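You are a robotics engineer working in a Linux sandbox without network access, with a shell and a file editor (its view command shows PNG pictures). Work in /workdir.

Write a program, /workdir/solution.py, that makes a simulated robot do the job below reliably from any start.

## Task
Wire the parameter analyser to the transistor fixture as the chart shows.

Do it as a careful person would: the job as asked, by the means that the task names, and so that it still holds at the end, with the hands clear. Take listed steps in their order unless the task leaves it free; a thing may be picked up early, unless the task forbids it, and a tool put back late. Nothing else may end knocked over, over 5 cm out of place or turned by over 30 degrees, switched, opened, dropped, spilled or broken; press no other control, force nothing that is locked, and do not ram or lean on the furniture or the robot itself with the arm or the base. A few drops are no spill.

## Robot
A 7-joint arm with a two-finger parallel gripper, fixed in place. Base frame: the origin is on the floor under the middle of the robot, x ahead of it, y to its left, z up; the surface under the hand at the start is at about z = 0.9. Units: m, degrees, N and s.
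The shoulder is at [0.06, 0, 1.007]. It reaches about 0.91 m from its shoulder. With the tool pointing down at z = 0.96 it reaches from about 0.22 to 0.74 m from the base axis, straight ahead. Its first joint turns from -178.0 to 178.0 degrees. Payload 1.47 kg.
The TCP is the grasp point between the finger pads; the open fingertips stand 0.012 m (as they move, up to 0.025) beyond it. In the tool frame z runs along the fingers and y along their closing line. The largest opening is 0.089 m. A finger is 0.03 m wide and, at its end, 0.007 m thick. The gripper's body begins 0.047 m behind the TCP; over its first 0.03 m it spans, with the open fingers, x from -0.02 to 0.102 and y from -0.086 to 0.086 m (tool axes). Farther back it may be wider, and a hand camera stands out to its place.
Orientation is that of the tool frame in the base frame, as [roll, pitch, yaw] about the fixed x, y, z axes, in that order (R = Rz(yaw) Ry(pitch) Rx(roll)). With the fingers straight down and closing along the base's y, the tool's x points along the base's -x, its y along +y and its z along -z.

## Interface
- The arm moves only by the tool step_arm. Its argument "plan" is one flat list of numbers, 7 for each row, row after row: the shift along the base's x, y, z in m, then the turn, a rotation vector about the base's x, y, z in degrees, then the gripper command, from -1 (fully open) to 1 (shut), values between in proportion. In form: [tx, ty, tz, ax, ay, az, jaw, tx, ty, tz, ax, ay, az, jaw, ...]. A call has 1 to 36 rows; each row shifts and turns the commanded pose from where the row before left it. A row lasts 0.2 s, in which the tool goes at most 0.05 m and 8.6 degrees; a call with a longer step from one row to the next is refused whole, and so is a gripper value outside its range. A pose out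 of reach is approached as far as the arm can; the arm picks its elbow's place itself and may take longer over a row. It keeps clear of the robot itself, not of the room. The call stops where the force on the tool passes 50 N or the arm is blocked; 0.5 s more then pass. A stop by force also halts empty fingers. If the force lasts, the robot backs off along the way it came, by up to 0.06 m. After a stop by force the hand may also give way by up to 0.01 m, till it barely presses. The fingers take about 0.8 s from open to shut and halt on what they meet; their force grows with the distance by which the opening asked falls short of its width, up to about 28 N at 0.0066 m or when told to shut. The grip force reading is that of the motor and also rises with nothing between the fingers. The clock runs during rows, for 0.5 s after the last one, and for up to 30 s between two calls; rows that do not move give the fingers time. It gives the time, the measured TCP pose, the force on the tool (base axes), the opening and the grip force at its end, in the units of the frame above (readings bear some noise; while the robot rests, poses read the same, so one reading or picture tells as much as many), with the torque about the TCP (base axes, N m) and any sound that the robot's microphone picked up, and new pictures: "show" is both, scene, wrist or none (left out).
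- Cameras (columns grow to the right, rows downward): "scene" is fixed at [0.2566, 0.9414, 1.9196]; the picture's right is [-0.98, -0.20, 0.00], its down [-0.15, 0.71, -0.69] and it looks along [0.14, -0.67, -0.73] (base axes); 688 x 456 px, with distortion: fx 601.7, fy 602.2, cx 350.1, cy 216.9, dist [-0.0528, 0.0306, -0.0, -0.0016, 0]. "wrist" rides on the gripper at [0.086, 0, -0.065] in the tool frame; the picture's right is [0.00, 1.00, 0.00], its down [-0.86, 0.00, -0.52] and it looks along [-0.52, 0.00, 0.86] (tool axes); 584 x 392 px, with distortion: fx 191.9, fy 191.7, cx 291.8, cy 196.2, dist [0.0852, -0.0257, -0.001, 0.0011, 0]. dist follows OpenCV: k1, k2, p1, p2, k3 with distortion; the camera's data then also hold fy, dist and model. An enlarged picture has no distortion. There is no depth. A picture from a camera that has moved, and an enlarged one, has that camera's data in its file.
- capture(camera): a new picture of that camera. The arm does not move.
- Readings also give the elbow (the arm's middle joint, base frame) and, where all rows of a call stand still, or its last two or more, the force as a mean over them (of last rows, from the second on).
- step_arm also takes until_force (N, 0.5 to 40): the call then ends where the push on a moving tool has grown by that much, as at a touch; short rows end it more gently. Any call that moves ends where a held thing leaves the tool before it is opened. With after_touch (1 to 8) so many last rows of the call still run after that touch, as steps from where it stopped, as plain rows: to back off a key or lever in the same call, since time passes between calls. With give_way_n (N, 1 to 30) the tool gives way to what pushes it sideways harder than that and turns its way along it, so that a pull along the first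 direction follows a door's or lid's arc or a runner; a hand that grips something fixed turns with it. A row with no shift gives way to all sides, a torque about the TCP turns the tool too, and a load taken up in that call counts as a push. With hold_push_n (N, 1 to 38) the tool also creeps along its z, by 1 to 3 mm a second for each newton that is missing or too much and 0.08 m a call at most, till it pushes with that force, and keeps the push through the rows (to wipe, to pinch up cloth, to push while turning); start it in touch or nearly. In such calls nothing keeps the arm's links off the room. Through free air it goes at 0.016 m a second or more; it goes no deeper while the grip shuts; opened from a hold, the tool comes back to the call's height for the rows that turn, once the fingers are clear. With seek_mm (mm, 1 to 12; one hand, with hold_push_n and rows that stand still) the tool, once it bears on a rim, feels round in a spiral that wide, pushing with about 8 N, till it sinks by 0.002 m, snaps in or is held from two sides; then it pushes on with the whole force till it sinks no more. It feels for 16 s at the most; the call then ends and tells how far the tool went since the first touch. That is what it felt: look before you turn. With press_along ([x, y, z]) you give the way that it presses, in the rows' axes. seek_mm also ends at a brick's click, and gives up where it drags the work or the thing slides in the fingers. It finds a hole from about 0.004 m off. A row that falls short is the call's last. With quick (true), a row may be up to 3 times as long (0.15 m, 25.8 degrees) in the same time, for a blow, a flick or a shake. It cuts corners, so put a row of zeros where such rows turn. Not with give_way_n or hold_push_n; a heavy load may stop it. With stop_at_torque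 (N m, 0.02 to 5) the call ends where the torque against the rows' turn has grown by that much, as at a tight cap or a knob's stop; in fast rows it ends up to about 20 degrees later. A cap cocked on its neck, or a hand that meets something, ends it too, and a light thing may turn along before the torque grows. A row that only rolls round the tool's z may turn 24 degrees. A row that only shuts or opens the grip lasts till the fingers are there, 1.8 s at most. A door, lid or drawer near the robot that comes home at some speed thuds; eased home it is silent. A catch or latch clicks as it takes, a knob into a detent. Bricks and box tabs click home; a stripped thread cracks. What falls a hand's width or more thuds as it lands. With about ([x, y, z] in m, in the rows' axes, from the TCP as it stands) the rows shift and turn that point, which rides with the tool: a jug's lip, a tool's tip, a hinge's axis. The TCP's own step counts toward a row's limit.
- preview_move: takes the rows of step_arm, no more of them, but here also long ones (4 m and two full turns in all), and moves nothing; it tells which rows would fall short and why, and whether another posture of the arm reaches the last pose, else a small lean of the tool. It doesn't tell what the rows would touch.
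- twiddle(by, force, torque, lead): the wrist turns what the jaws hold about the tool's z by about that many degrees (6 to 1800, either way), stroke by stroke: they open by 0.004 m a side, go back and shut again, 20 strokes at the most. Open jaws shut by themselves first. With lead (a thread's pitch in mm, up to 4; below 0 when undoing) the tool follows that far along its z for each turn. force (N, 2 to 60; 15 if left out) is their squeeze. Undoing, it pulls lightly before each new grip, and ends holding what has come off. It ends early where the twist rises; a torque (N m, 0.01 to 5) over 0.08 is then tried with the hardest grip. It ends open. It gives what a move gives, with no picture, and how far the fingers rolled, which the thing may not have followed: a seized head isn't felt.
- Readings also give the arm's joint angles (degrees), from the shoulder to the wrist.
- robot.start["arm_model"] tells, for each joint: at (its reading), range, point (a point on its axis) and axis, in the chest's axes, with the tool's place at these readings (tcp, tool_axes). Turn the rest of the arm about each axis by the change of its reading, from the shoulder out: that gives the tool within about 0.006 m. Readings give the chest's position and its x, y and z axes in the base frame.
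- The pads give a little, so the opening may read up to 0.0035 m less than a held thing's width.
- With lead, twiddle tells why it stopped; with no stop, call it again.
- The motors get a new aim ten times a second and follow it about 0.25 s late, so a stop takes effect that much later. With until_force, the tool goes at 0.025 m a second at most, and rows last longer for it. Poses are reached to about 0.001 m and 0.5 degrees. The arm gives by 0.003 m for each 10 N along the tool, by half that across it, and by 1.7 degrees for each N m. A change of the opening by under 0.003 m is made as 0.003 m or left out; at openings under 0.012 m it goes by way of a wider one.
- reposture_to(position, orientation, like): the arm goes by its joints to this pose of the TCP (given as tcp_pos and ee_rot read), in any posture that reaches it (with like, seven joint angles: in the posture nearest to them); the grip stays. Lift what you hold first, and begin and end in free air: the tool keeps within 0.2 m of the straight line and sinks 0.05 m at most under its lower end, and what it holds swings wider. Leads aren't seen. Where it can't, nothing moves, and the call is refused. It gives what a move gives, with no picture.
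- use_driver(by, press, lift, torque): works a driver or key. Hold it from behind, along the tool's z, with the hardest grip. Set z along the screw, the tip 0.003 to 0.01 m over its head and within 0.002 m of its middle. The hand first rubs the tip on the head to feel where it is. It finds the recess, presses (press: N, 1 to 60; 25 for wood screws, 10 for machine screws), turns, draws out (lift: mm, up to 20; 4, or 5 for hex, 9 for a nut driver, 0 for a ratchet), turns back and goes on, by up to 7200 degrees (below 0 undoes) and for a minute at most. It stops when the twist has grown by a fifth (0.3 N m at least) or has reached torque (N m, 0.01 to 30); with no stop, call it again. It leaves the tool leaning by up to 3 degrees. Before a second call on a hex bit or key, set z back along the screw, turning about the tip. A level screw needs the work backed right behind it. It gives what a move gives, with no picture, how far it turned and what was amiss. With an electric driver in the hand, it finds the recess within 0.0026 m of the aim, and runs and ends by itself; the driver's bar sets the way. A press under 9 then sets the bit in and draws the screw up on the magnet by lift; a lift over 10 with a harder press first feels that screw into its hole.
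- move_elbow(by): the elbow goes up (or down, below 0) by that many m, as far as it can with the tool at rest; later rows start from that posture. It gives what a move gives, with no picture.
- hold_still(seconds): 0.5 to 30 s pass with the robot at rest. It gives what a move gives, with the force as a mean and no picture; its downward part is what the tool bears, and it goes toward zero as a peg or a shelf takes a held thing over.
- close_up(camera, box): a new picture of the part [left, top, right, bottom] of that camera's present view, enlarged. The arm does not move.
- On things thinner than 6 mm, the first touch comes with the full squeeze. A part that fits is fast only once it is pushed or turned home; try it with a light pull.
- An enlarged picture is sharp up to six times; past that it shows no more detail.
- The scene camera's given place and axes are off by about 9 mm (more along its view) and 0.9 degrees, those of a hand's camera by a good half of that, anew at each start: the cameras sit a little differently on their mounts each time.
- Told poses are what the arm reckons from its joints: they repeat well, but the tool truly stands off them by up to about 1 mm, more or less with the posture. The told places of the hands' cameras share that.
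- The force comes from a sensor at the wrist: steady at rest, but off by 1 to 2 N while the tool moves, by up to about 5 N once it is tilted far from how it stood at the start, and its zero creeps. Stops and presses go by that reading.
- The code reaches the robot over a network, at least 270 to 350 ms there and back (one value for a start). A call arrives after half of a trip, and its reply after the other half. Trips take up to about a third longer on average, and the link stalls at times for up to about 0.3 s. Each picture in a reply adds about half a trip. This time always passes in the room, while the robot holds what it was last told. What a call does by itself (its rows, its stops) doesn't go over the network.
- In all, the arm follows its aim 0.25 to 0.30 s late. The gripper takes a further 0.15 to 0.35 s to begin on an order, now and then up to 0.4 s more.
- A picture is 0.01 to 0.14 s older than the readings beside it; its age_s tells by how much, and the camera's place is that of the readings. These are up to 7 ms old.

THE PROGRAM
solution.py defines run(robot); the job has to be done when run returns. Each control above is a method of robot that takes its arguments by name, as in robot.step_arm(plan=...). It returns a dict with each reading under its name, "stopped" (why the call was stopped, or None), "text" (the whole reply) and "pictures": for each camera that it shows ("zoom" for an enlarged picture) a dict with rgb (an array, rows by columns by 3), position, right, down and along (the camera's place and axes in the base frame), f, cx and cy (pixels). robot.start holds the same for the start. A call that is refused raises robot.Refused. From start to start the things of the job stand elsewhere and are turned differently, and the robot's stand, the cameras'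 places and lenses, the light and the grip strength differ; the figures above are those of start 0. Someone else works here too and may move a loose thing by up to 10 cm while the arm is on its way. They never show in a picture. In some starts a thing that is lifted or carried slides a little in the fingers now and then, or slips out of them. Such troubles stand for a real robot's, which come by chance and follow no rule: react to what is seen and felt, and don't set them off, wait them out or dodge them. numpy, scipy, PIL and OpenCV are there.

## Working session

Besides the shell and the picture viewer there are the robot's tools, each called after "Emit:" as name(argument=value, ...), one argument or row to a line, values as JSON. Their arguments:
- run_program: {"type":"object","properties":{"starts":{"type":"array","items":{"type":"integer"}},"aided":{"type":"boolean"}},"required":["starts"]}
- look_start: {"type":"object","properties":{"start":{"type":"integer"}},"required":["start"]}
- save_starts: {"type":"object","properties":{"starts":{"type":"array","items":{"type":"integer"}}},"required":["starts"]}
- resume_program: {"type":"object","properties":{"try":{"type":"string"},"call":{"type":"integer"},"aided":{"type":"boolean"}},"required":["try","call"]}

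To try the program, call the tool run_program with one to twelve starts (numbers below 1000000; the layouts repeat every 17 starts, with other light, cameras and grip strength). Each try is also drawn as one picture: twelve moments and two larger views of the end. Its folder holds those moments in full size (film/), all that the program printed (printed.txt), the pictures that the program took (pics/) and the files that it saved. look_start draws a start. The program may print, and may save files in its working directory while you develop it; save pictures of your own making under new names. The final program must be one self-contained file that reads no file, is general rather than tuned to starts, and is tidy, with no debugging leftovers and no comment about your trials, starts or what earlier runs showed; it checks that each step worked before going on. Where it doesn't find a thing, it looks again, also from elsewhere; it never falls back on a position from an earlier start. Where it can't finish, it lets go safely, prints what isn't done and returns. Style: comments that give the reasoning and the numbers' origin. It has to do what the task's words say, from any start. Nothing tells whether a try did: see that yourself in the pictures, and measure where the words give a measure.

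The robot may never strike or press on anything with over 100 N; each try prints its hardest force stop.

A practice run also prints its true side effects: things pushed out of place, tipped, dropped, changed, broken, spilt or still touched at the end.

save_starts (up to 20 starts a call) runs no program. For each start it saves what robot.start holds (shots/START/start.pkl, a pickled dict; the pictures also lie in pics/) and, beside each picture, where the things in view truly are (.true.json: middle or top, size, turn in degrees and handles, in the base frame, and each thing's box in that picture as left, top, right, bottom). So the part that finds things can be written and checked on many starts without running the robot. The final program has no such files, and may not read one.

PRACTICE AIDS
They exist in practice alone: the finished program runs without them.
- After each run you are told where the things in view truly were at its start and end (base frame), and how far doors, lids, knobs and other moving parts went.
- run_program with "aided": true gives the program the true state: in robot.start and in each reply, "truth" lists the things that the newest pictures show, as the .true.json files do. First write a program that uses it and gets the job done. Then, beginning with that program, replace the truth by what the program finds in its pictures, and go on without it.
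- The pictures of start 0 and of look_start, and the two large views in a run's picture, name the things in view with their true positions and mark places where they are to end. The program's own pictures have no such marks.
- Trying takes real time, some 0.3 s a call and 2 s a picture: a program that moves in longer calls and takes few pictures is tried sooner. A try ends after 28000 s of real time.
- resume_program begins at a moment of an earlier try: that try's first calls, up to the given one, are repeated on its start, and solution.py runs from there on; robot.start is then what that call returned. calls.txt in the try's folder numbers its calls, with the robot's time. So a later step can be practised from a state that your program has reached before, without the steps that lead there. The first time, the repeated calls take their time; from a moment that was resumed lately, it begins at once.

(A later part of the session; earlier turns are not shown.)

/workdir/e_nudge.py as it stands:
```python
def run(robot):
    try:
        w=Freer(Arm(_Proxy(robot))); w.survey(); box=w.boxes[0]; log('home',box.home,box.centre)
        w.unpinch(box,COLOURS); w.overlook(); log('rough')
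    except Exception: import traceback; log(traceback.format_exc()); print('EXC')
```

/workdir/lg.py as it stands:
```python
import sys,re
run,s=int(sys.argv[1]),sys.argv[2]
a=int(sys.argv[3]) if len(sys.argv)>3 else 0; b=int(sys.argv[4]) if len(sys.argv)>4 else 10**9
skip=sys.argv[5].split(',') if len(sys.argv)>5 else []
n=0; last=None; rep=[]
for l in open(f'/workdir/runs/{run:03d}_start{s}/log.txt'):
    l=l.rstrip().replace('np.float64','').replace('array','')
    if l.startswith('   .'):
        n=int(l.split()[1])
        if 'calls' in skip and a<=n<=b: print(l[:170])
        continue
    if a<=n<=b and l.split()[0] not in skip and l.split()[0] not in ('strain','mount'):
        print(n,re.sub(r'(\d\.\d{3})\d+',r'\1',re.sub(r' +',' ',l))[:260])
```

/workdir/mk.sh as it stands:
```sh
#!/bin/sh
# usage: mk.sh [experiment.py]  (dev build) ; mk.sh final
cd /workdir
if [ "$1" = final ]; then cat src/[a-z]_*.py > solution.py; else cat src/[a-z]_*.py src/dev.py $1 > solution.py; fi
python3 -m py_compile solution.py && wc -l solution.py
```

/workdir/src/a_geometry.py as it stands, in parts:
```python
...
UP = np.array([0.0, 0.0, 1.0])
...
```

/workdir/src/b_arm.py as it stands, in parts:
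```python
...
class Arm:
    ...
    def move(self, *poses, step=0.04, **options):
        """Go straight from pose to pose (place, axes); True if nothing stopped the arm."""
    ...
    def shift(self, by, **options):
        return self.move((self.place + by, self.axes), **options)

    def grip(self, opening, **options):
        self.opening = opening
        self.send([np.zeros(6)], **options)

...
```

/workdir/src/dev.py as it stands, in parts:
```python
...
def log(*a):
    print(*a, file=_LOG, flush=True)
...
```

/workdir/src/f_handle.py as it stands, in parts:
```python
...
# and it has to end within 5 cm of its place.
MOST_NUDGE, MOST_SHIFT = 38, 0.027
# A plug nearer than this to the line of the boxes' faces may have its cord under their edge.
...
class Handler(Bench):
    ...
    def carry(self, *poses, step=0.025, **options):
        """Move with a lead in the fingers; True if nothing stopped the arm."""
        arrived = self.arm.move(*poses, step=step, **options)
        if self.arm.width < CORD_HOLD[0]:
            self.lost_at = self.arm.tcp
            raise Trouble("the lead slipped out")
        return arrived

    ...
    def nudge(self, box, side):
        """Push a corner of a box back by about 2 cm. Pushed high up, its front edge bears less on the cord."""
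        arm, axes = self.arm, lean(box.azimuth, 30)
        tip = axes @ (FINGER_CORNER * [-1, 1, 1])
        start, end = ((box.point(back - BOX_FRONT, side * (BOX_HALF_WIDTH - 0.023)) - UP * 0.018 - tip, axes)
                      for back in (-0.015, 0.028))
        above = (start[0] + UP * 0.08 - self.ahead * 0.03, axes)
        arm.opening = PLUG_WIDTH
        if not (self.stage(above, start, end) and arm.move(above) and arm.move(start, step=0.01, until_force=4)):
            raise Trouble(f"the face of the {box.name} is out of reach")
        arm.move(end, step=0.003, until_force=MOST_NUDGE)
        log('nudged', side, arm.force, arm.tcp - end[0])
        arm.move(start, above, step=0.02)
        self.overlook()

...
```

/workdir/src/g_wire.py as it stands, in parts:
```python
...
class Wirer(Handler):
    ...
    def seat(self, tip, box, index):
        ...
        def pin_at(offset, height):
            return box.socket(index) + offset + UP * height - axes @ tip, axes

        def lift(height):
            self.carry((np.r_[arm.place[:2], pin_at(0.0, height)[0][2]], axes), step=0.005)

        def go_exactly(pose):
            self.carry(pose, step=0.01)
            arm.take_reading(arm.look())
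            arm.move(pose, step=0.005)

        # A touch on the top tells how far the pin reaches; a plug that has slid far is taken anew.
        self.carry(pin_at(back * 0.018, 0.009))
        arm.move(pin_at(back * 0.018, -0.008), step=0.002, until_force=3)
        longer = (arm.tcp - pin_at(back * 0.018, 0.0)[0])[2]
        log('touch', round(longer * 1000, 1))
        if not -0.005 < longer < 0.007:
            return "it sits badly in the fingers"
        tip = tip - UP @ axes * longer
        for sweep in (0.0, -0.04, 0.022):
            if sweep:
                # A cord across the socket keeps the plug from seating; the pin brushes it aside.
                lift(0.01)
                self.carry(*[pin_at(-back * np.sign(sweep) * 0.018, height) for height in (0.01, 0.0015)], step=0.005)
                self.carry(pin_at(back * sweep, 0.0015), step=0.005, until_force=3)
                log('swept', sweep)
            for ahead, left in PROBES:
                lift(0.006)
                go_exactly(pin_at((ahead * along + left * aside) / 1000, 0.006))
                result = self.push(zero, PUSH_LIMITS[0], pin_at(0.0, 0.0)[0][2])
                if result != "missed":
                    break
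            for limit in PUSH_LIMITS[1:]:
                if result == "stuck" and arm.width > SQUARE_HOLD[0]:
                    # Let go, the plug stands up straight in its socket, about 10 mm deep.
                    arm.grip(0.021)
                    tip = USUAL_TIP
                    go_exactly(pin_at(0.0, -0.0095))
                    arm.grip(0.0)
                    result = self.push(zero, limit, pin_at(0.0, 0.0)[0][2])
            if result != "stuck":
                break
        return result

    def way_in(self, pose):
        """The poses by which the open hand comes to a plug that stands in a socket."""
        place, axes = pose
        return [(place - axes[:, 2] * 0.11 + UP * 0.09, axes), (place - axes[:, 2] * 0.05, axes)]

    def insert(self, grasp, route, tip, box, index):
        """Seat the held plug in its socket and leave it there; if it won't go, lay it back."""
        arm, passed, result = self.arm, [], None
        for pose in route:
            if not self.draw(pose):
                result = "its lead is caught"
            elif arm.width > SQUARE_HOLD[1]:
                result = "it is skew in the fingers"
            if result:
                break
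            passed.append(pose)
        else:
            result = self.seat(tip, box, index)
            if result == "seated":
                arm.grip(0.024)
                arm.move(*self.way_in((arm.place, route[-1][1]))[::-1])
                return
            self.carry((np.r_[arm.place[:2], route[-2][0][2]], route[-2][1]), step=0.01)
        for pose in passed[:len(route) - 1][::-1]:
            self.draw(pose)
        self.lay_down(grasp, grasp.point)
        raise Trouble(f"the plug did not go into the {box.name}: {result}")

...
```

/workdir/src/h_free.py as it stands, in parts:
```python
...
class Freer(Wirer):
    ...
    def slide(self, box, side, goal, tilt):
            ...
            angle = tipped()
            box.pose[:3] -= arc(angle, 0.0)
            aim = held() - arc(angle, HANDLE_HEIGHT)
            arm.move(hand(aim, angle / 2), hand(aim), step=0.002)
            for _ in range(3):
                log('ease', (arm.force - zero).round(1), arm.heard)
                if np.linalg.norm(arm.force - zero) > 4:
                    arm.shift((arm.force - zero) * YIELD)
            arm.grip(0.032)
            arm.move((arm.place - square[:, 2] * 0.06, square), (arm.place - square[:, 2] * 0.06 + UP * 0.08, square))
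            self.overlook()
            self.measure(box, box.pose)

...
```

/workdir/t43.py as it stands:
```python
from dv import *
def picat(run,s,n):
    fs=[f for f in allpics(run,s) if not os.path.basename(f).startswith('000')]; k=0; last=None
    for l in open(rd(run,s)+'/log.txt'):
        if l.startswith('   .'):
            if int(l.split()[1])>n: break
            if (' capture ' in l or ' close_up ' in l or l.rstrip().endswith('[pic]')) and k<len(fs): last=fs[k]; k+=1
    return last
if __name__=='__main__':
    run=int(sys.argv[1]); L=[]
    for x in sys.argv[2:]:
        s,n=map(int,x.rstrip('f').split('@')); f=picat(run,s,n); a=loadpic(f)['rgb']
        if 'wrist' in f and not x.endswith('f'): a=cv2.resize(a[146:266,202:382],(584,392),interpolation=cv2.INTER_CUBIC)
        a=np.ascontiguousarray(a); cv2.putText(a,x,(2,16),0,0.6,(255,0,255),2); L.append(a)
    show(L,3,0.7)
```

```bash
cd /workdir && python3 lg.py 41 96 40 66 calls,rough | sed 's/stops so far.*//' | cut -c1-200; echo; python3 lg.py 41 96 644 1140 rough,others,close | cut -c1-150 | head -70
```

```text
   . 40 step 70.7 [0.5064, 0.1788, 1.0636] F [0.3, 0.0, 0.3] w 0.0116 q [-17, -34, 39, 151, -16, 4, 42]
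   . 41 close_up wrist
41 touching analyser yellow 0.058 [-0.089 -0.147]
41 pinch -1.0
   . 42 repo 73.8 [0.3801, 0.002, 1.2599] F [0.2, 0.2, 0.3] w 0.0116 q [17, -46, -7, 116, -11, 78, 10]
   . 43 step 76.2 [0.5569, 0.0542, 1.0456] F [0.2, -0.1, -0.1] w 0.0116 q [17, -16, -9, 132, -11, 34, 15]
   . 44 step 80.5 [0.5856, 0.0542, 0.966] F [0.2, -0.1, 0.1] w 0.0116 q [16, -4, -10, 134, -11, 20, 15]
   . 45 step 83.2 [0.6013, 0.0549, 0.9668] F [-5.1, -0.3, 2.4] w 0.0116 q [16, -1, -10, 130, -7, 22, 12] stopped in row 10: the force on the tool passed its limit at stop
45 nudged -1.0 [-5.1 -0.3 2.4] [-0.027 0.000 0.000]
   . 46 step 85.4 [0.5569, 0.0543, 1.0461] F [0.2, -0.2, 0.1] w 0.0116 q [16, -16, -8, 132, -11, 34, 14]  
   . 47 repo 87.4 [0.3798, 0.002, 1.2601] F [0.4, 0.1, 0.0] w 0.0116 q [0, -45, 0, 117, 0, 77, 0]  
   . 48 step 88.4 [0.3799, 0.002, 1.2601] F [0.3, -0.2, 0.0] w 0.0116 q [0, -45, 0, 117, 0, 77, 0]  
   . 49 capture wrist
   . 50 close_up wrist
   . 51 close_up wrist
   . 52 repo 91.0 [0.3799, 0.002, 1.2601] F [0.2, 0.0, 0.1] w 0.0116 q [0, -45, 0, 117, 0, 77, 0]  
   . 53 step 93.9 [0.5058, 0.1787, 1.0637] F [0.2, 0.0, 0.2] w 0.0116 q [-17, -34, 40, 151, -16, 3, 43]  
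   . 54 close_up wrist
54 touching analyser yellow 0.059 [-0.088 -0.147]
54 pinch -1.0
   . 55 repo 96.9 [0.3801, 0.0013, 1.2599] F [0.5, -0.2, 0.0] w 0.0116 q [17, -46, -7, 116, -11, 78, 10]  
   . 56 step 99.3 [0.5567, 0.0554, 1.0464] F [0.4, 0.0, 0.1] w 0.0116 q [17, -16, -9, 131, -11, 34, 15]  
   . 57 step 103.5 [0.5861, 0.0546, 0.9663] F [0.0, 0.1, 0.0] w 0.0116 q [16, -4, -10, 134, -11, 20, 15]  
   . 58 step 107.0 [0.612, 0.0575, 0.9677] F [-4.4, -0.7, 1.7] w 0.012 q [16, 0, -10, 128, -7, 22, 11] stopped in row 14: the force on the tool passed its limit at stops 
58 nudged -1.0 [-4.4 -0.7 1.7] [-0.016 0.003 0.001]
   . 59 step 109.2 [0.5566, 0.0538, 1.046] F [0.1, 0.0, -0.1] w 0.0116 q [16, -16, -8, 132, -11, 34, 14]  
   . 60 repo 111.0 [0.38, 0.0017, 1.2605] F [0.1, 0.0, -0.2] w 0.0116 q [0, -45, 0, 117, 0, 77, 0]  
   . 61 step 112.0 [0.3804, 0.0019, 1.259] F [0.3, 0.0, 0.0] w 0.0116 q [0, -45, 0, 117, 0, 77, 0]  
   . 62 capture wrist
   . 63 step 115.9 [0.6014, 0.1745, 1.1505] F [0.2, 0.2, -0.1] w 0.0116 q [0, -4, 21, 103, -11, 52, 25]  
   . 64 close_up wrist
64 measured analyser [ 0.681 0.176 0.970 2.777 -0.001] 0.955
   . 65 step 119.9 [0.3814, 0.0024, 1.2588] F [0.2, -0.3, -0.1] w 0.0116 q [0, -45, 0, 117, 0, 77, 0]  
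   . 66 capture wrist

644 ===== orange fixture 0
652 take [ 0.503 -0.363 0.900] az -90 tilt 50 roll 0 open 0.022 crowding 0.0
654 landed 0.2
656 width 0.012
656 tip [13.422 0. 50.087] way 0
666 touch -1.3
685 push stuck 3.7:4(4) 3.9:4(1) 5.6:6(1) 7.2:6(1) 8.0:9(1) 8.7:11(2) 9.1:14(3) R 10.0:11(1) 10.0:15(3) 10.8:16(2) 10.9:19(1) 11.3:22(3)
703 push stuck 8.7:2(2) 8.8:6(1) 8.7:9(3) 8.7:11(2) 8.7:15(2) R 9.1:13(2) 9.1:16(1) 9.0:19(2) 9.0:22(2) 9.6:24(2)
722 push stuck 9.6:4(2) 9.6:6(3) 9.7:9(3) 9.7:11(2) 9.7:14(1) R 9.9:14(2) 9.8:16(2) 10.0:20(2) 10.0:22(2) 9.9:25(2) 10.0:27(2)
725 swept -0.04
735 push missed -2.1:4(2) -2.1:6(1) -2.0:9(3)
745 push missed -2.1:3(1) -2.1:6(3) -2.0:8(2)
755 push missed -2.0:3(1) -1.9:7(3) -2.0:9(2)
765 push missed -2.0:3(1) -1.9:5(1) -2.0:9(2)
775 push missed -2.0:3(1) -2.0:6(3) -2.0:9(1)
786 push missed -1.9:2(1) -1.9:5(1) -1.8:7(0) -1.8:12(4)
805 push stuck -0.7:2(1) -0.5:6(2) 3.5:3(2) 5.4:4(2) 5.9:7(1) 6.5:9(2) 7.1:11(2) 7.5:14(3) R 8.3:13(2) 8.4:14(2) 9.8:17(3) 9.9:19(1)
822 push stuck 9.4:3(1) 9.5:7(3) 9.6:8(3) 9.6:12(2) 9.5:14(1) R 9.8:14(2) 9.9:17(1) 9.7:18(2) 9.9:22(3)
841 push stuck 8.8:4(4) 8.8:6(4) 9.0:8(2) 8.9:11(2) 8.9:14(3) R 9.2:13(2) 9.1:17(4) 9.3:18(1) 9.3:22(2) 9.2:23(2) 9.6:26(2)
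844 swept 0.022
855 push missed -2.8:4(2) -2.7:6(0) -2.5:8(0) -2.5:11(2)
866 push missed -2.6:3(0) -2.5:6(2) -2.6:8(1) -2.5:12(3)
876 push missed -2.4:4(1) -2.4:6(1) -2.4:9(0)
886 push missed -2.6:3(1) -2.6:6(3) -2.5:9(3)
896 push missed -2.3:4(2) -2.4:6(2) -2.2:9(0)
906 push missed -2.6:4(1) -2.5:7(3) -2.5:9(1)
917 push missed -2.6:2(1) -2.5:7(3) -2.6:8(0) -2.5:11(2)
927 push missed -2.5:3(2) -2.6:6(2) -2.6:10(2)
938 push missed -2.7:3(1) -2.6:6(3) -2.7:8(2) -2.6:11(2)
950 TROUBLE the plug did not go into the fixture: missed
951 ===== orange fixture 0
956 measured fixture [ 0.673 -0.146 0.957 4.106 0.000] 0.845
963 relocate to [ 0.448 -0.366 0.900] swing 0.0 failures 1
963 take [ 0.504 -0.365 0.900] az -96 tilt 50 roll 0 open 0.022 crowding 0.0
965 landed 0.2
967 width 0.012
974 ===== orange fixture 0
982 take [ 0.450 -0.368 0.900] az -107 tilt 50 roll 0 open 0.022 crowding 0.0
984 landed 0.2
986 width 0.013
987 flattened 0.5 [ 0.6 -0.2 1.7]
988 tip [ 9.869 -0. 50.344] way 0
998 touch -4.1
1008 push missed 0.1:2(1) 0.2:7(3) 0.1:9(2)
1018 push missed 0.1:3(1) 0.0:6(2) 0.2:10(2)
1032 push missed 1.8:3(3) 3.3:4(1) 3.3:7(2) 3.3:10(1) 3.4:14(2) R 3.5:11(2) 3.2:15(2)
1042 push missed -0.3:4(1) -0.2:7(3) 0.0:9(1)
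1052 push missed 0.1:3(1) -0.1:7(0) 0.1:10(3)
1062 push missed -0.2:3(1) 0.0:7(3) 0.1:8(2)
1072 push missed -0.2:3(1) 0.0:6(1) -0.1:9(1)
1082 push missed -0.1:3(1) 0.0:7(3) -0.1:9(3)
1092 push missed -0.1:3(1) -0.1:7(3) 0.0:8(1)
1104 TROUBLE the plug did not go into the fixture: missed
1105 ===== orange fixture 0
1113 relocate to [ 0.398 -0.348 0.900] swing 10.500 failures 1
1113 take [ 0.451 -0.369 0.900] az -115 tilt 50 roll 0 open 0.022 crowding 0.0
1115 landed 0.1
1117 width 0.013
1124 ===== orange fixture 0
1132 take [ 0.410 -0.346 0.900] az -163 tilt 50 roll 0 open 0.022 crowding 0.0
1134 landed -0.1
1136 width 0.013
1137 flattened 0.5 [ 0.2 -0.5 0.4]
1138 tip [10.582 0. 50.703] way 0
```

```bash
cd /workdir && python3 lg.py 41 96 1138 1200 rough,others,close | cut -c1-150 | head -5; python3 lg.py 41 100 352 581 rough,others,close | cut -c1-130 | grep -v "take\|landed\|width" ; python3 lg.py 41 97 588 754 rough,others,close | cut -c1-130| grep -v "take\|landed\|width"; python3 t43.py 41 96@672 96@730 96@1156 100@380 100@445 100@565 97@616 97@680 97@735
```

```text
1138 tip [10.582 0. 50.703] way 0
1147 touch -2.7
1165 push seated 2.8:1(1) 3.7:4(1) 5.5:5(1) 7.4:5(2) 7.9:8(2) 8.1:10(2) 9.0:11(2) 9.5:14(1) R 10.9:11(1) 11.8:14(1) 13.6:14(2)
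1167 ===== orange analyser 1
1175 take [0.494 0.313 0.900] az 72 tilt 50 roll 0 open 0.022 crowding 0.0
352 ===== orange fixture 0
364 tip [13.039 0. 49.122] way 0
374 touch -0.3
392 push stuck 2.9:2(1) 3.4:4(1) 4.3:7(2) 7.4:5(2) 7.6:8(1) 8.3:11(3) 8.8:13(2) 9.4:15(1) R 10.3:13(1) 10.5:15(1) 11.2:19(3)
409 push stuck 9.1:4(3) 9.4:6(1) 9.4:8(2) 9.5:12(2) 9.4:16(3) R 10.0:14(2) 9.9:17(2) 10.0:20(3) 10.2:23(2)
428 push stuck 9.7:3(3) 9.8:6(3) 9.7:9(4) 9.9:12(2) 9.9:14(2) R 10.2:14(1) 10.1:17(1) 10.0:19(2) 10.2:23(3) 10.2:24(1) 10.7:27(1)
431 swept -0.04
441 push missed -1.6:4(1) -1.6:6(3) -1.5:9(1)
451 push missed -1.5:2(1) -1.5:7(3) -1.5:9(1)
461 push missed -1.6:4(1) -1.4:6(1) -1.5:9(2)
471 push missed -1.6:4(1) -1.6:6(2) -1.4:9(1)
481 push missed -1.7:4(1) -1.6:6(2) -1.3:8(0)
491 push missed -1.5:3(1) -1.5:6(3) -1.5:8(2)
502 push missed -1.5:3(1) -1.4:6(3) -1.4:7(1) -1.3:12(4)
513 push missed -1.7:2(1) -1.7:6(3) -1.5:8(0) -1.5:11(1)
523 push missed -1.3:3(1) -1.3:6(1) -1.4:9(2)
535 TROUBLE the plug did not go into the fixture: missed
536 ===== orange fixture 0
541 measured fixture [ 0.662 -0.246 0.955 -1.610 -0.001] 0.907
553 flattened 0.0 [0.2 1.1 0.9]
554 tip [10.281 -0. 52.060] way 0
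564 touch 0.1
579 push seated 3.8:3(2) 4.5:4(0) 7.6:4(1) 8.1:6(2) 8.5:8(3) 9.1:10(1) 10.0:12(2) 13.7:10(1)
581 ===== orange analyser 1
588 ===== white analyser 6
600 tip [12.131 0. 49.647] way 0
610 touch -0.4
629 push stuck 4.0:2(2) 4.5:4(1) 6.5:4(2) 8.0:6(2) 8.6:8(2) 9.5:10(3) 9.8:10(1) 10.7:13(2) R 11.2:12(2) 11.5:15(1) 11.5:17(2) 11.8
647 push stuck 8.4:2(2) 8.5:6(3) 8.5:8(4) 8.7:11(3) 8.8:13(2) 8.8:15(0) R 9.2:15(0) 9.2:18(2) 9.2:21(3) 9.5:22(2)
667 push stuck 9.0:2(1) 9.1:6(3) 9.2:8(4) 9.2:11(3) 9.1:12(1) 9.2:16(3) R 9.7:14(2) 9.8:17(2) 9.8:21(3) 9.9:22(2) 10.2:24(1) 10.2:
670 swept -0.04
680 push missed -1.8:4(1) -1.8:5(1) -1.8:8(1)
691 push missed -1.9:2(1) -1.8:6(3) -1.9:7(1) -1.9:10(3)
702 push missed -1.9:2(1) -1.7:4(1) -1.8:8(3) -1.8:10(3)
713 push missed -1.8:2(0) -1.7:5(0) -1.7:7(1) -1.9:10(2)
724 push missed -2.1:3(0) -2.1:6(3) -1.9:7(2) -1.8:10(2)
735 push missed -2.1:2(1) -2.1:6(2) -2.0:7(0) -2.1:10(2)
752 push seated -1.3:2(1) 1.6:2(2) 3.1:4(2) 4.8:5(1) 6.0:7(1) 6.1:9(1) 6.2:12(2) 6.2:14(3) R 9.7:9(4) 11.3:10(3)
754 ===== white fixture 4
saved (828, 1233, 3)
```

View /workdir/v/a.png

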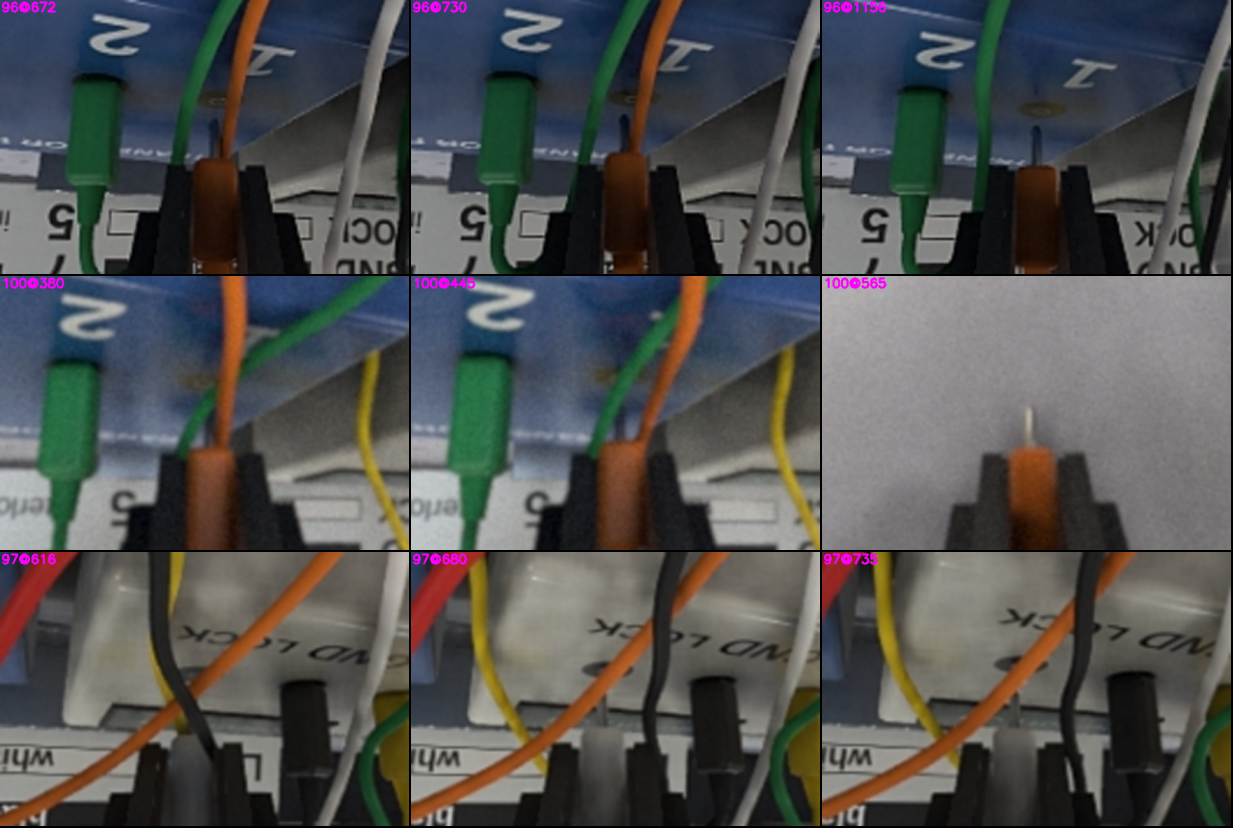

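```bash
cd /workdir && python3 lg.py 41 99 523 700 rough,others,close,take,landed,width,tip | cut -c1-170; grep -n "stands" runs/041_start99/log.txt | cut -c1-150; python3 - <<'EOF'
import glob
fs=sorted(glob.glob('/workdir/runs/041_start99/film/*')); print(fs[-4:])
EOF
```

```text
523 ===== green fixture 1
545 touch -0.4
563 push stuck 3.2:3(1) 3.7:5(2) 4.8:7(1) 8.1:6(2) 8.1:9(2) 8.6:12(3) 9.1:14(2) R 10.1:13(3) 10.3:16(3) 10.7:19(3) 11.1:21(1)
580 push seated 8.9:3(1) 9.0:7(3) 9.1:9(3) 9.2:12(2) 9.2:14(2) R 9.9:14(2) 10.4:16(2) 11.7:17(2) 13.5:18(2)
582 ===== orange fixture 0
604 touch -0.7
622 push seated 4.3:2(1) 4.7:5(2) 7.5:4(2) 8.3:8(3) 8.7:10(1) 9.1:11(1) 10.2:14(1) R 11.2:13(2) 11.2:15(1) 11.7:18(2) 12.5:20(2)
624 ===== orange analyser 1
647 touch -0.9
666 push stuck 2.6:1(1) 3.4:4(1) 3.9:6(2) 4.6:8(2) 7.9:7(2) 8.1:9(1) 8.6:13(2) 8.9:14(2) R 9.4:13(1) 9.5:15(2) 9.6:18(1) 9.7:20(1)
682 push seated 9.1:4(1) 9.3:6(2) 9.4:8(0) 9.2:11(1) 9.4:14(3) R 10.2:12(2) 10.2:14(1) 12.1:15(1)
684 ===== red fixture 2
1146:stands analyser [0.45, 0.42, 0.51, 0.27, 0.24, 0.34, 0.05]
1149:stands analyser [0.39, 0.28, 0.42, 0.65, 0.2, 0.71, 0.43]
1152:stands analyser [0.51, 0.29, 0.58, 0.67, 0.31, 0.47, 0.42]
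1156:stands fixture [0.24, 0.39, 0.0, 0.37, 0.14, 0.06, 0.68]
1159:stands fixture [0.2, 0.4, 0.33, 0.3, 0.14, 0.14, 0.68]
1162:stands fixture [0.26, 0.59, 0.31, 0.0, 0.15, 0.02, 0.73]
['/workdir/runs/041_start99/film/08_938s.png', '/workdir/runs/041_start99/film/09_1098s.png', '/workdir/runs/041_start99/film/10_1358s.png', '/workdir/runs/041_start99/film/11_1613s.png']
```

View /workdir/runs/041_start99/film.png

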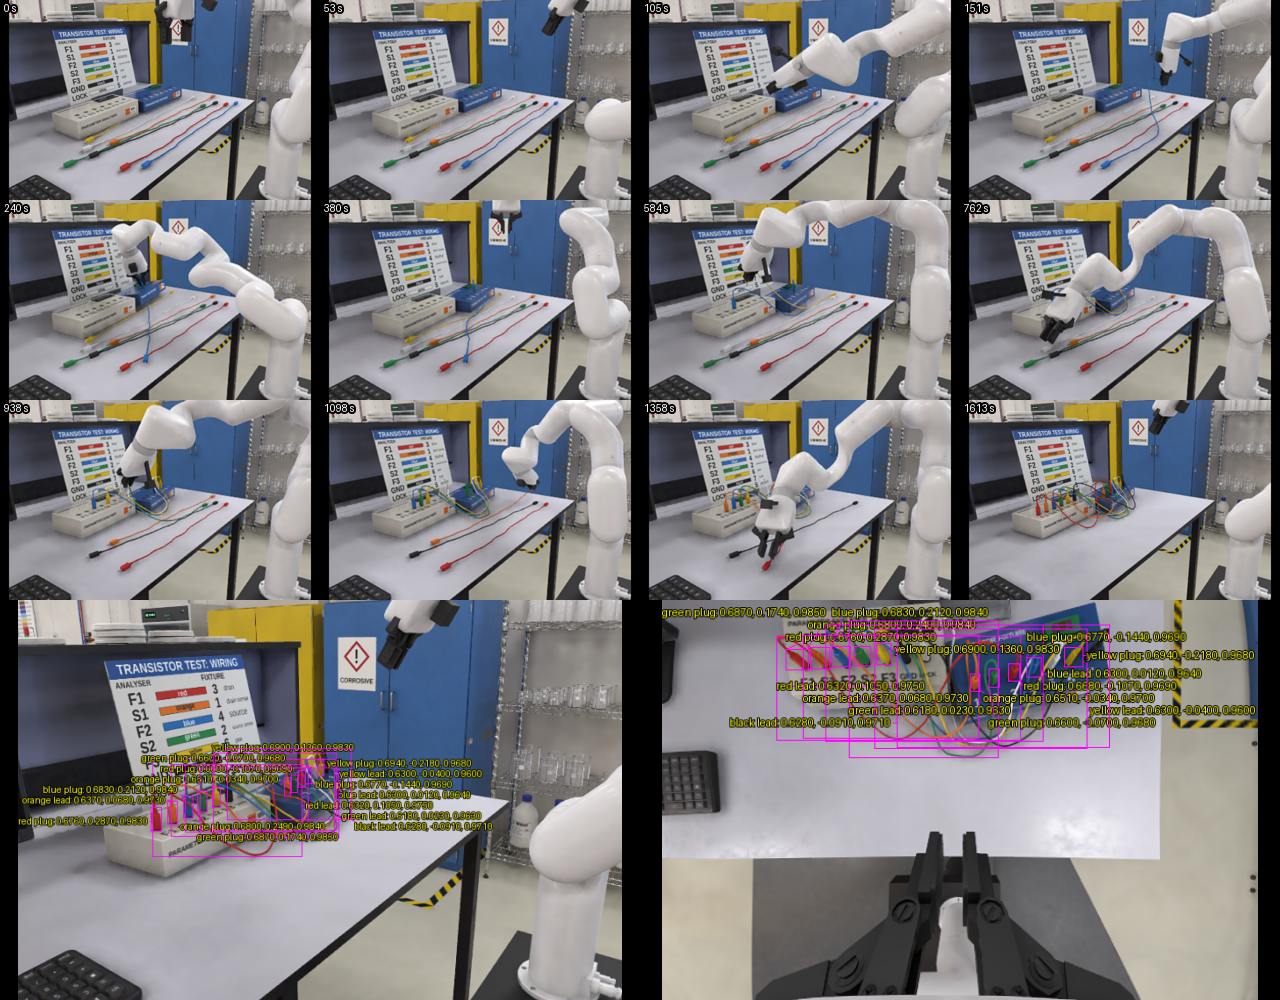

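```bash
cd /workdir && cat runs/041_start99/printed.txt | cut -c1-200 | head; python3 lg.py 41 99 430 524 rough,others,close,take,landed,width,tip | cut -c1-170; python3 - <<'EOF'
import glob,re,numpy as np
D=[]
for f in glob.glob('/workdir/runs/04[1]_start*/log.txt')+glob.glob('/workdir/runs/038_start*/log.txt'):
    for l in open(f):
        if l.startswith('push seated'):
            m=re.findall(r'(-?\d+\.\d):(-?\d+)\(',l)
            if len(m)>1: D.append((float(m[-2][0]),float(m[-1][0]),float(m[-1][1])))
D=np.array(D); print(len(D)); print(np.percentile(D,[1,5,25,50,75,95,99],axis=0).round(1))
EOF
python3 lg.py 41 99 612 624 calls | cut -c1-190
```

```text
All seven leads are wired as the chart shows.
442 push seated 5.7:1(2) 6.0:3(0) 7.9:4(1) 8.4:6(0) 9.1:8(2) 9.8:10(2) 12.2:9(1) 14.1:10(1)
444 ===== white fixture 4
466 touch -0.1
482 push seated 4.4:2(1) 4.6:5(2) 7.5:4(1) 7.9:7(3) 8.5:8(1) 9.0:10(1) 9.5:13(2) 10.0:14(1) R 13.3:10(1)
484 ===== green analyser 3
506 touch 0.2
521 push seated 3.6:1(1) 4.5:3(0) 6.5:3(1) 8.0:5(1) 8.5:7(2) 9.0:9(1) 9.8:10(2) 12.7:10(1)
523 ===== green fixture 1
310
[[ 8.9 10.3  8. ]
 [ 9.6 12.   9. ]
 [10.  13.  10. ]
 [10.5 13.6 13. ]
 [11.7 14.  16. ]
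 [12.4 14.3 18.6]
 [12.6 15.  20. ]]
   . 612 step 1135.7 [0.6322, -0.0444, 0.9944] F [1.7, -0.3, 4.6] w 0.0129 q [22, 3, -33, 120, 51, 37, 99]
   . 613 step 1136.8 [0.6322, -0.0445, 0.9936] F [-1.7, -0.7, 7.9] w 0.0129 q [22, 3, -33, 120, 52, 37, 98]
   . 614 step 1137.8 [0.6322, -0.0442, 0.9932] F [0.3, -1.0, 9.9] w 0.0129 q [22, 3, -33, 120, 51, 37, 98]
   . 615 step 1138.9 [0.6322, -0.0446, 0.9928] F [0.3, -0.8, 11.5] w 0.0129 q [21, 3, -33, 119, 52, 37, 98]
   . 616 step 1139.9 [0.6321, -0.0446, 0.9917] F [0.0, -1.3, 13.7] w 0.0129 q [21, 3, -33, 120, 52, 37, 98]
   . 617 step 1144.8 [0.6322, -0.0449, 0.9907] F [-1.6, -1.2, 12.9] w 0.0129 q [21, 4, -33, 120, 53, 37, 97]
   . 618 step 1145.8 [0.6322, -0.0446, 0.9907] F [-0.5, -1.2, 14.8] w 0.0129 q [21, 3, -33, 120, 52, 37, 98]
   . 619 step 1146.9 [0.6323, -0.0449, 0.9902] F [-1.5, -1.0, 17.7] w 0.0129 q [21, 4, -33, 120, 53, 37, 97]
   . 620 step 1148.0 [0.6323, -0.0446, 0.9894] F [-1.1, -1.5, 19.9] w 0.0129 q [21, 4, -33, 120, 52, 37, 98]
   . 621 step 1149.0 [0.6313, -0.0443, 0.989] F [4.6, -2.0, 8.6] w 0.0129 q [21, 3, -32, 121, 54, 35, 96]  heard: snap
   . 622 step 1150.1 [0.6316, -0.0443, 0.9892] F [2.1, -2.6, 6.0] w 0.0129 q [21, 3, -32, 121, 53, 36, 97]
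622 push seated 4.3:2(1) 4.7:5(2) 7.5:4(2) 8.3:8(3) 8.7:10(1) 9.1:11(1) 10.2:14(1) R 11.2:13(2) 11.2:15(1) 11.7:18(2) 12.5:20(2)
   . 623 step 1152.0 [0.6315, -0.0443, 0.9892] F [0.8, -1.7, 0.2] w 0.0241 q [21, 3, -32, 121, 53, 36, 97]
   . 624 step 1154.0 [0.5705, -0.0814, 1.1589] F [1.0, -2.1, 0.3] w 0.0241 q [15, -14, -31, 111, 27, 56, 119]
624 ===== orange analyser 1
```

```bash
cd /workdir && python3 - <<'EOF'
def sub(path, old, new, count=1):
    s=open(path).read()
    assert s.count(old)>=1, (path, old[:60])
    open(path,'w').write(s.replace(old,new,count))
g='src/g_wire.py'
sub(g,'''        # A touch on the top tells how far the pin reaches; a plug that has slid far is taken anew.
        self.carry(pin_at(back * 0.018, 0.009))
        arm.move(pin_at(back * 0.018, -0.008), step=0.002, until_force=3)
        longer = (arm.tcp - pin_at(back * 0.018, 0.0)[0])[2]
        log('touch', round(longer * 1000, 1))
        if not -0.005 < longer < 0.007:
            return "it sits badly in the fingers"
        tip = tip - UP @ axes * longer
        for sweep in (0.0, -0.04, 0.022):
            if sweep:
                # A cord across the socket keeps the plug from seating; the pin brushes it aside.
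                lift(0.01)
                self.carry(*[pin_at(-back * np.sign(sweep) * 0.018, height) for height in (0.01, 0.0015)], step=0.005)
                self.carry(pin_at(back * sweep, 0.0015), step=0.005, until_force=3)
                log('swept', sweep)
''','''        for sweep in (0.0, -0.04, 0.022):
            # A touch on the top tells how far the pin reaches; a plug that has slid far is taken anew.
            beside = back * (-0.018 if sweep > 0 else 0.018)
            if sweep:
                lift(0.012)
            self.carry(pin_at(beside, 0.009))
            arm.move(pin_at(beside, -0.008), step=0.002, until_force=3)
            longer = (arm.tcp - pin_at(beside, 0.0)[0])[2]
            log('touch', round(longer * 1000, 1))
            if not -0.005 < longer < 0.007:
                return "it sits badly in the fingers"
            tip = tip - UP @ axes * longer
            if sweep:
                # A cord across the socket keeps the plug from seating; the pin brushes it aside.
                lift(0.0015)
                self.carry(pin_at(back * sweep, 0.0015), step=0.005, until_force=3)
                log('swept', sweep)
''')
sub(g,'''    def way_in(self, pose):''','''    def press_home(self):
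        """A plug clicks about a millimetre short of its seat, and slides on at 10 N."""
        before = self.arm.tcp
        self.arm.shift(-UP * 0.014, step=0.002, until_force=13)
        log('pressed', ((before - self.arm.tcp)[2] * 1000).round(1), self.arm.force)

    def way_in(self, pose):''')
sub(g,'''            if result == "seated":
                arm.grip(0.024)
''','''            if result == "seated":
                self.press_home()
                arm.grip(0.024)
''')
sub('src/h_free.py','''            arm.grip(0.032)
            arm.move((arm.place - square''','''            self.press_home()
            arm.grip(0.032)
            arm.move((arm.place - square''')
f='src/f_handle.py'
sub(f,'''        """Push a corner of a box back by about 2 cm. Pushed high up, its front edge bears less on the cord."""''',
'''        """Push a corner of a box back by about 2 cm. The fingers slide up its face meanwhile,
        so that their friction takes weight off the cord."""''')
sub(f,'''- UP * 0.018 - tip, axes)
                      for back in (-0.015, 0.028))''','''- UP * below - tip, axes)
                      for back, below in ((-0.008, 0.028), (0.028, 0.008)))''')
sub(f,'''arm.move(end, step=0.003, until_force=MOST_NUDGE)''','''arm.move(end, step=0.002, until_force=MOST_NUDGE)''')
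sub(f,'''MOST_NUDGE, MOST_SHIFT = 38, 0.027''','''MOST_NUDGE, MOST_SHIFT = 36, 0.027''')
EOF
./mk.sh e_nudge.py
```

```text
1928 solution.py
```

Emit:
run_program(
  starts=[96,79,62,85,95,99],
)

```text
start 96: the program ran to its end; ended at 114 s after 59 calls; force stops 1, the hardest at 50 N; side effects: none; picture: runs/042_start96/film.png
truly, at the start (base frame, m): red lead middle [0.374, 0.103, 0.902]; red plug middle [0.386, 0.435, 0.906], turned -2.0 degrees; red plug middle [0.363, -0.229, 0.906], turned 178.0 degrees; orange lead middle [0.499, -0.031, 0.902]; orange plug middle [0.494, 0.298, 0.906], turned -7.0 degrees; orange plug middle [0.503, -0.363, 0.906], turned -179.0 degrees; blue lead middle [0.332, 0.026, 0.902]; blue plug middle [0.329, 0.358, 0.906], turned 0.0 degrees; blue plug middle [0.332, -0.306, 0.906], turned -180.0 degrees; green lead middle [0.489, 0.059, 0.904]; green plug middle [0.477, 0.387, 0.906], turned 0.0 degrees; green plug middle [0.477, -0.269, 0.906], turned 180.0 degrees; yellow lead middle [0.631, -0.056, 0.902]; yellow plug middle [0.597, 0.274, 0.906], turned 6.0 degrees; yellow plug middle [0.668, -0.386, 0.906], turned -174.0 degrees; black lead middle [0.481, 0.111, 0.904]
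truly, at the end (base frame, m): red lead middle [0.374, 0.103, 0.902]; red plug middle [0.386, 0.435, 0.906], turned -2.0 degrees; red plug middle [0.363, -0.229, 0.906], turned 178.0 degrees; orange lead middle [0.499, -0.031, 0.902]; orange plug middle [0.494, 0.298, 0.906], turned -7.0 degrees; orange plug middle [0.503, -0.363, 0.906], turned -179.0 degrees; blue lead middle [0.332, 0.026, 0.902]; blue plug middle [0.329, 0.358, 0.906], turned 0.0 degrees; blue plug middle [0.332, -0.306, 0.906], turned -180.0 degrees; green lead middle [0.489, 0.059, 0.904]; green plug middle [0.477, 0.387, 0.906], turned 0.0 degrees; green plug middle [0.477, -0.269, 0.906], turned 180.0 degrees; yellow lead middle [0.631, -0.056, 0.902]; yellow plug middle [0.597, 0.274, 0.906], turned 6.0 degrees; yellow plug middle [0.668, -0.386, 0.906], turned -174.0 degrees; black lead middle [0.481, 0.111, 0.904]

start 79: the program ran to its end; ended at 108 s after 55 calls; force stops 1, the hardest at 50 N; side effects: none; picture: runs/042_start79/film.png
truly, at the start (base frame, m): red lead middle [0.374, 0.103, 0.902]; red plug middle [0.386, 0.435, 0.906], turned -2.0 degrees; red plug middle [0.363, -0.229, 0.906], turned 178.0 degrees; orange lead middle [0.499, -0.031, 0.902]; orange plug middle [0.494, 0.298, 0.906], turned -7.0 degrees; orange plug middle [0.503, -0.363, 0.906], turned -179.0 degrees; blue lead middle [0.332, 0.026, 0.902]; blue plug middle [0.329, 0.358, 0.906], turned 0.0 degrees; blue plug middle [0.332, -0.306, 0.906], turned -180.0 degrees; green lead middle [0.489, 0.059, 0.904]; green plug middle [0.477, 0.387, 0.906], turned 0.0 degrees; green plug middle [0.477, -0.269, 0.906], turned 180.0 degrees; yellow lead middle [0.631, -0.056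, 0.902]; yellow plug middle [0.597, 0.274, 0.906], turned 6.0 degrees; yellow plug middle [0.668, -0.386, 0.906], turned -174.0 degrees; black lead middle [0.481, 0.111, 0.904]
truly, at the end (base frame, m): red lead middle [0.374, 0.103, 0.902]; red plug middle [0.386, 0.435, 0.906], turned -2.0 degrees; red plug middle [0.363, -0.229, 0.906], turned 178.0 degrees; orange lead middle [0.499, -0.031, 0.902]; orange plug middle [0.494, 0.298, 0.906], turned -7.0 degrees; orange plug middle [0.503, -0.363, 0.906], turned -179.0 degrees; blue lead middle [0.332, 0.026, 0.902]; blue plug middle [0.329, 0.358, 0.906], turned 0.0 degrees; blue plug middle [0.332, -0.306, 0.906], turned -180.0 degrees; green lead middle [0.489, 0.059, 0.904]; green plug middle [0.477, 0.387, 0.906], turned 0.0 degrees; green plug middle [0.477, -0.269, 0.906], turned 180.0 degrees; yellow lead middle [0.631, -0.056, 0.902]; yellow plug middle [0.597, 0.274, 0.906], turned 6.0 degrees; yellow plug middle [0.668, -0.386, 0.906], turned -174.0 degrees; black lead middle [0.481, 0.111, 0.904]

start 62: the program ran to its end; ended at 84 s after 42 calls; force stops 0; side effects: none; picture: runs/042_start62/film.png
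truly, at the start (base frame, m): red lead middle [0.374, 0.103, 0.902]; red plug middle [0.386, 0.435, 0.906], turned -2.0 degrees; red plug middle [0.363, -0.229, 0.906], turned 178.0 degrees; orange lead middle [0.499, -0.031, 0.902]; orange plug middle [0.494, 0.298, 0.906], turned -7.0 degrees; orange plug middle [0.503, -0.363, 0.906], turned -179.0 degrees; blue lead middle [0.332, 0.026, 0.902]; blue plug middle [0.329, 0.358, 0.906], turned 0.0 degrees; blue plug middle [0.332, -0.306, 0.906], turned -180.0 degrees; green lead middle [0.489, 0.059, 0.904]; green plug middle [0.477, 0.387, 0.906], turned 0.0 degrees; green plug middle [0.477, -0.269, 0.906], turned 180.0 degrees; yellow lead middle [0.631, -0.056, 0.902]; yellow plug middle [0.597, 0.274, 0.906], turned 6.0 degrees; yellow plug middle [0.668, -0.386, 0.906], turned -174.0 degrees; black lead middle [0.481, 0.111, 0.904]
truly, at the end (base frame, m): red lead middle [0.374, 0.103, 0.902]; red plug middle [0.386, 0.435, 0.906], turned -2.0 degrees; red plug middle [0.363, -0.229, 0.906], turned 178.0 degrees; orange lead middle [0.499, -0.031, 0.902]; orange plug middle [0.494, 0.298, 0.906], turned -7.0 degrees; orange plug middle [0.503, -0.363, 0.906], turned -179.0 degrees; blue lead middle [0.332, 0.026, 0.902]; blue plug middle [0.329, 0.358, 0.906], turned 0.0 degrees; blue plug middle [0.332, -0.306, 0.906], turned -180.0 degrees; green lead middle [0.489, 0.059, 0.904]; green plug middle [0.477, 0.387, 0.906], turned 0.0 degrees; green plug middle [0.477, -0.269, 0.906], turned 180.0 degrees; yellow lead middle [0.631, -0.056, 0.902]; yellow plug middle [0.597, 0.274, 0.906], turned 6.0 degrees; yellow plug middle [0.668, -0.386, 0.906], turned -174.0 degrees; black lead middle [0.481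, 0.111, 0.904]

start 85: the program ran to its end; ended at 77 s after 42 calls; force stops 0; side effects: none; picture: runs/042_start85/film.png
truly, at the start (base frame, m): red lead middle [0.335, -0.083, 0.902]; red plug middle [0.328, 0.249, 0.906], turned 1.0 degrees; red plug middle [0.341, -0.415, 0.906], turned -179.0 degrees; orange lead middle [0.477, -0.117, 0.902]; orange plug middle [0.453, 0.214, 0.906], turned 4.0 degrees; orange plug middle [0.498, -0.448, 0.906], turned -176.0 degrees; blue lead middle [0.288, -0.068, 0.902]; blue plug middle [0.29, 0.265, 0.906], turned -1.0 degrees; blue plug middle [0.283, -0.399, 0.906], turned 179.0 degrees; green lead middle [0.396, 0.073, 0.903]; green plug middle [0.355, 0.392, 0.906], turned -11.0 degrees; green plug middle [0.422, -0.252, 0.906], turned -174.0 degrees; yellow lead middle [0.56, 0.053, 0.903]; yellow plug middle [0.582, 0.384, 0.906], turned -3.0 degrees; yellow plug middle [0.546, -0.276, 0.906], turned -178.0 degrees; black lead middle [0.384, -0.002, 0.902]
truly, at the end (base frame, m): red lead middle [0.335, -0.083, 0.902]; red plug middle [0.328, 0.249, 0.906], turned 1.0 degrees; red plug middle [0.341, -0.415, 0.906], turned -179.0 degrees; orange lead middle [0.477, -0.117, 0.902]; orange plug middle [0.453, 0.214, 0.906], turned 4.0 degrees; orange plug middle [0.498, -0.448, 0.906], turned -176.0 degrees; blue lead middle [0.288, -0.068, 0.902]; blue plug middle [0.29, 0.265, 0.906], turned -1.0 degrees; blue plug middle [0.283, -0.399, 0.906], turned 179.0 degrees; green lead middle [0.396, 0.073, 0.903]; green plug middle [0.355, 0.392, 0.906], turned -11.0 degrees; green plug middle [0.422, -0.252, 0.906], turned -174.0 degrees; yellow lead middle [0.563, 0.057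, 0.903]; yellow plug middle [0.583, 0.387, 0.906], turned 3.0 degrees; yellow plug middle [0.546, -0.275, 0.906], turned -180.0 degrees; black lead middle [0.384, -0.002, 0.902]

start 95: the program ran to its end; ended at 80 s after 42 calls; force stops 0; side effects: none; picture: runs/042_start95/film.png
truly, at the start (base frame, m): red lead middle [0.317, 0.044, 0.903]; red plug middle [0.28, 0.374, 0.906], turned 6.0 degrees; red plug middle [0.351, -0.286, 0.906], turned -176.0 degrees; orange lead middle [0.435, -0.097, 0.902]; orange plug middle [0.441, 0.234, 0.906], turned -1.0 degrees; orange plug middle [0.425, -0.429, 0.906], turned 179.0 degrees; blue lead middle [0.331, -0.005, 0.902]; blue plug middle [0.342, 0.315, 0.906], turned 4.0 degrees; blue plug middle [0.307, -0.322, 0.906], turned -172.0 degrees; green lead middle [0.408, 0.008, 0.903]; green plug middle [0.406, 0.339, 0.906], turned 2.0 degrees; green plug middle [0.373, -0.322, 0.907], turned 168.0 degrees; yellow lead middle [0.597, -0.082, 0.902]; yellow plug middle [0.541, 0.245, 0.906], turned 10.0 degrees; yellow plug middle [0.656, -0.409, 0.907], turned -170.0 degrees; black lead middle [0.384, -0.097, 0.902]
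truly, at the end (base frame, m): red lead middle [0.317, 0.044, 0.903]; red plug middle [0.28, 0.374, 0.906], turned 6.0 degrees; red plug middle [0.351, -0.286, 0.906], turned -176.0 degrees; orange lead middle [0.435, -0.097, 0.902]; orange plug middle [0.441, 0.234, 0.906], turned -1.0 degrees; orange plug middle [0.425, -0.429, 0.906], turned 179.0 degrees; blue lead middle [0.331, -0.005, 0.902]; blue plug middle [0.342, 0.315, 0.906], turned 4.0 degrees; blue plug middle [0.307, -0.322, 0.906], turned -172.0 degrees; green lead middle [0.408, 0.008, 0.903]; green plug middle [0.406, 0.339, 0.906], turned 2.0 degrees; green plug middle [0.373, -0.322, 0.907], turned 168.0 degrees; yellow lead middle [0.597, -0.082, 0.902]; yellow plug middle [0.541, 0.245, 0.906], turned 10.0 degrees; yellow plug middle [0.656, -0.409, 0.907], turned -170.0 degrees; black lead middle [0.384, -0.097, 0.902]

start 99: the program ran to its end; ended at 78 s after 42 calls; force stops 0; side effects: none; picture: runs/042_start99/film.png
truly, at the start (base frame, m): red lead middle [0.38, 0.039, 0.902]; red plug middle [0.384, 0.371, 0.906], turned -1.0 degrees; red plug middle [0.376, -0.293, 0.906], turned 179.0 degrees; orange lead middle [0.501, -0.05, 0.902]; orange plug middle [0.517, 0.281, 0.906], turned -4.0 degrees; orange plug middle [0.483, -0.382, 0.906], turned 177.0 degrees; blue lead middle [0.347, -0.003, 0.902]; blue plug middle [0.346, 0.329, 0.906], turned 0.0 degrees; blue plug middle [0.344, -0.335, 0.906], turned 180.0 degrees; green lead middle [0.487, 0.116, 0.902]; green plug middle [0.521, 0.447, 0.906], turned -4.0 degrees; green plug middle [0.453, -0.214, 0.906], turned 174.0 degrees; yellow lead middle [0.65, -0.013, 0.902]; yellow plug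 middle [0.596, 0.314, 0.906], turned 10.0 degrees; black lead middle [0.464, 0.044, 0.902]; black plug middle [0.505, 0.373, 0.906], turned -6.0 degrees
truly, at the end (base frame, m): red lead middle [0.38, 0.039, 0.902]; red plug middle [0.384, 0.371, 0.906], turned -1.0 degrees; red plug middle [0.376, -0.293, 0.906], turned 179.0 degrees; orange lead middle [0.501, -0.05, 0.902]; orange plug middle [0.517, 0.281, 0.906], turned -4.0 degrees; orange plug middle [0.483, -0.382, 0.906], turned 177.0 degrees; blue lead middle [0.347, -0.003, 0.902]; blue plug middle [0.346, 0.329, 0.906], turned 0.0 degrees; blue plug middle [0.344, -0.335, 0.906], turned 180.0 degrees; green lead middle [0.487, 0.116, 0.902]; green plug middle [0.521, 0.447, 0.906], turned -4.0 degrees; green plug middle [0.453, -0.214, 0.906], turned 174.0 degrees; yellow lead middle [0.651, -0.013, 0.902]; yellow plug middle [0.596, 0.314, 0.906], turned 9.0 degrees; yellow plug middle [0.706, -0.34, 0.908], turned -171.0 degrees; black lead middle [0.464, 0.044, 0.902]
```

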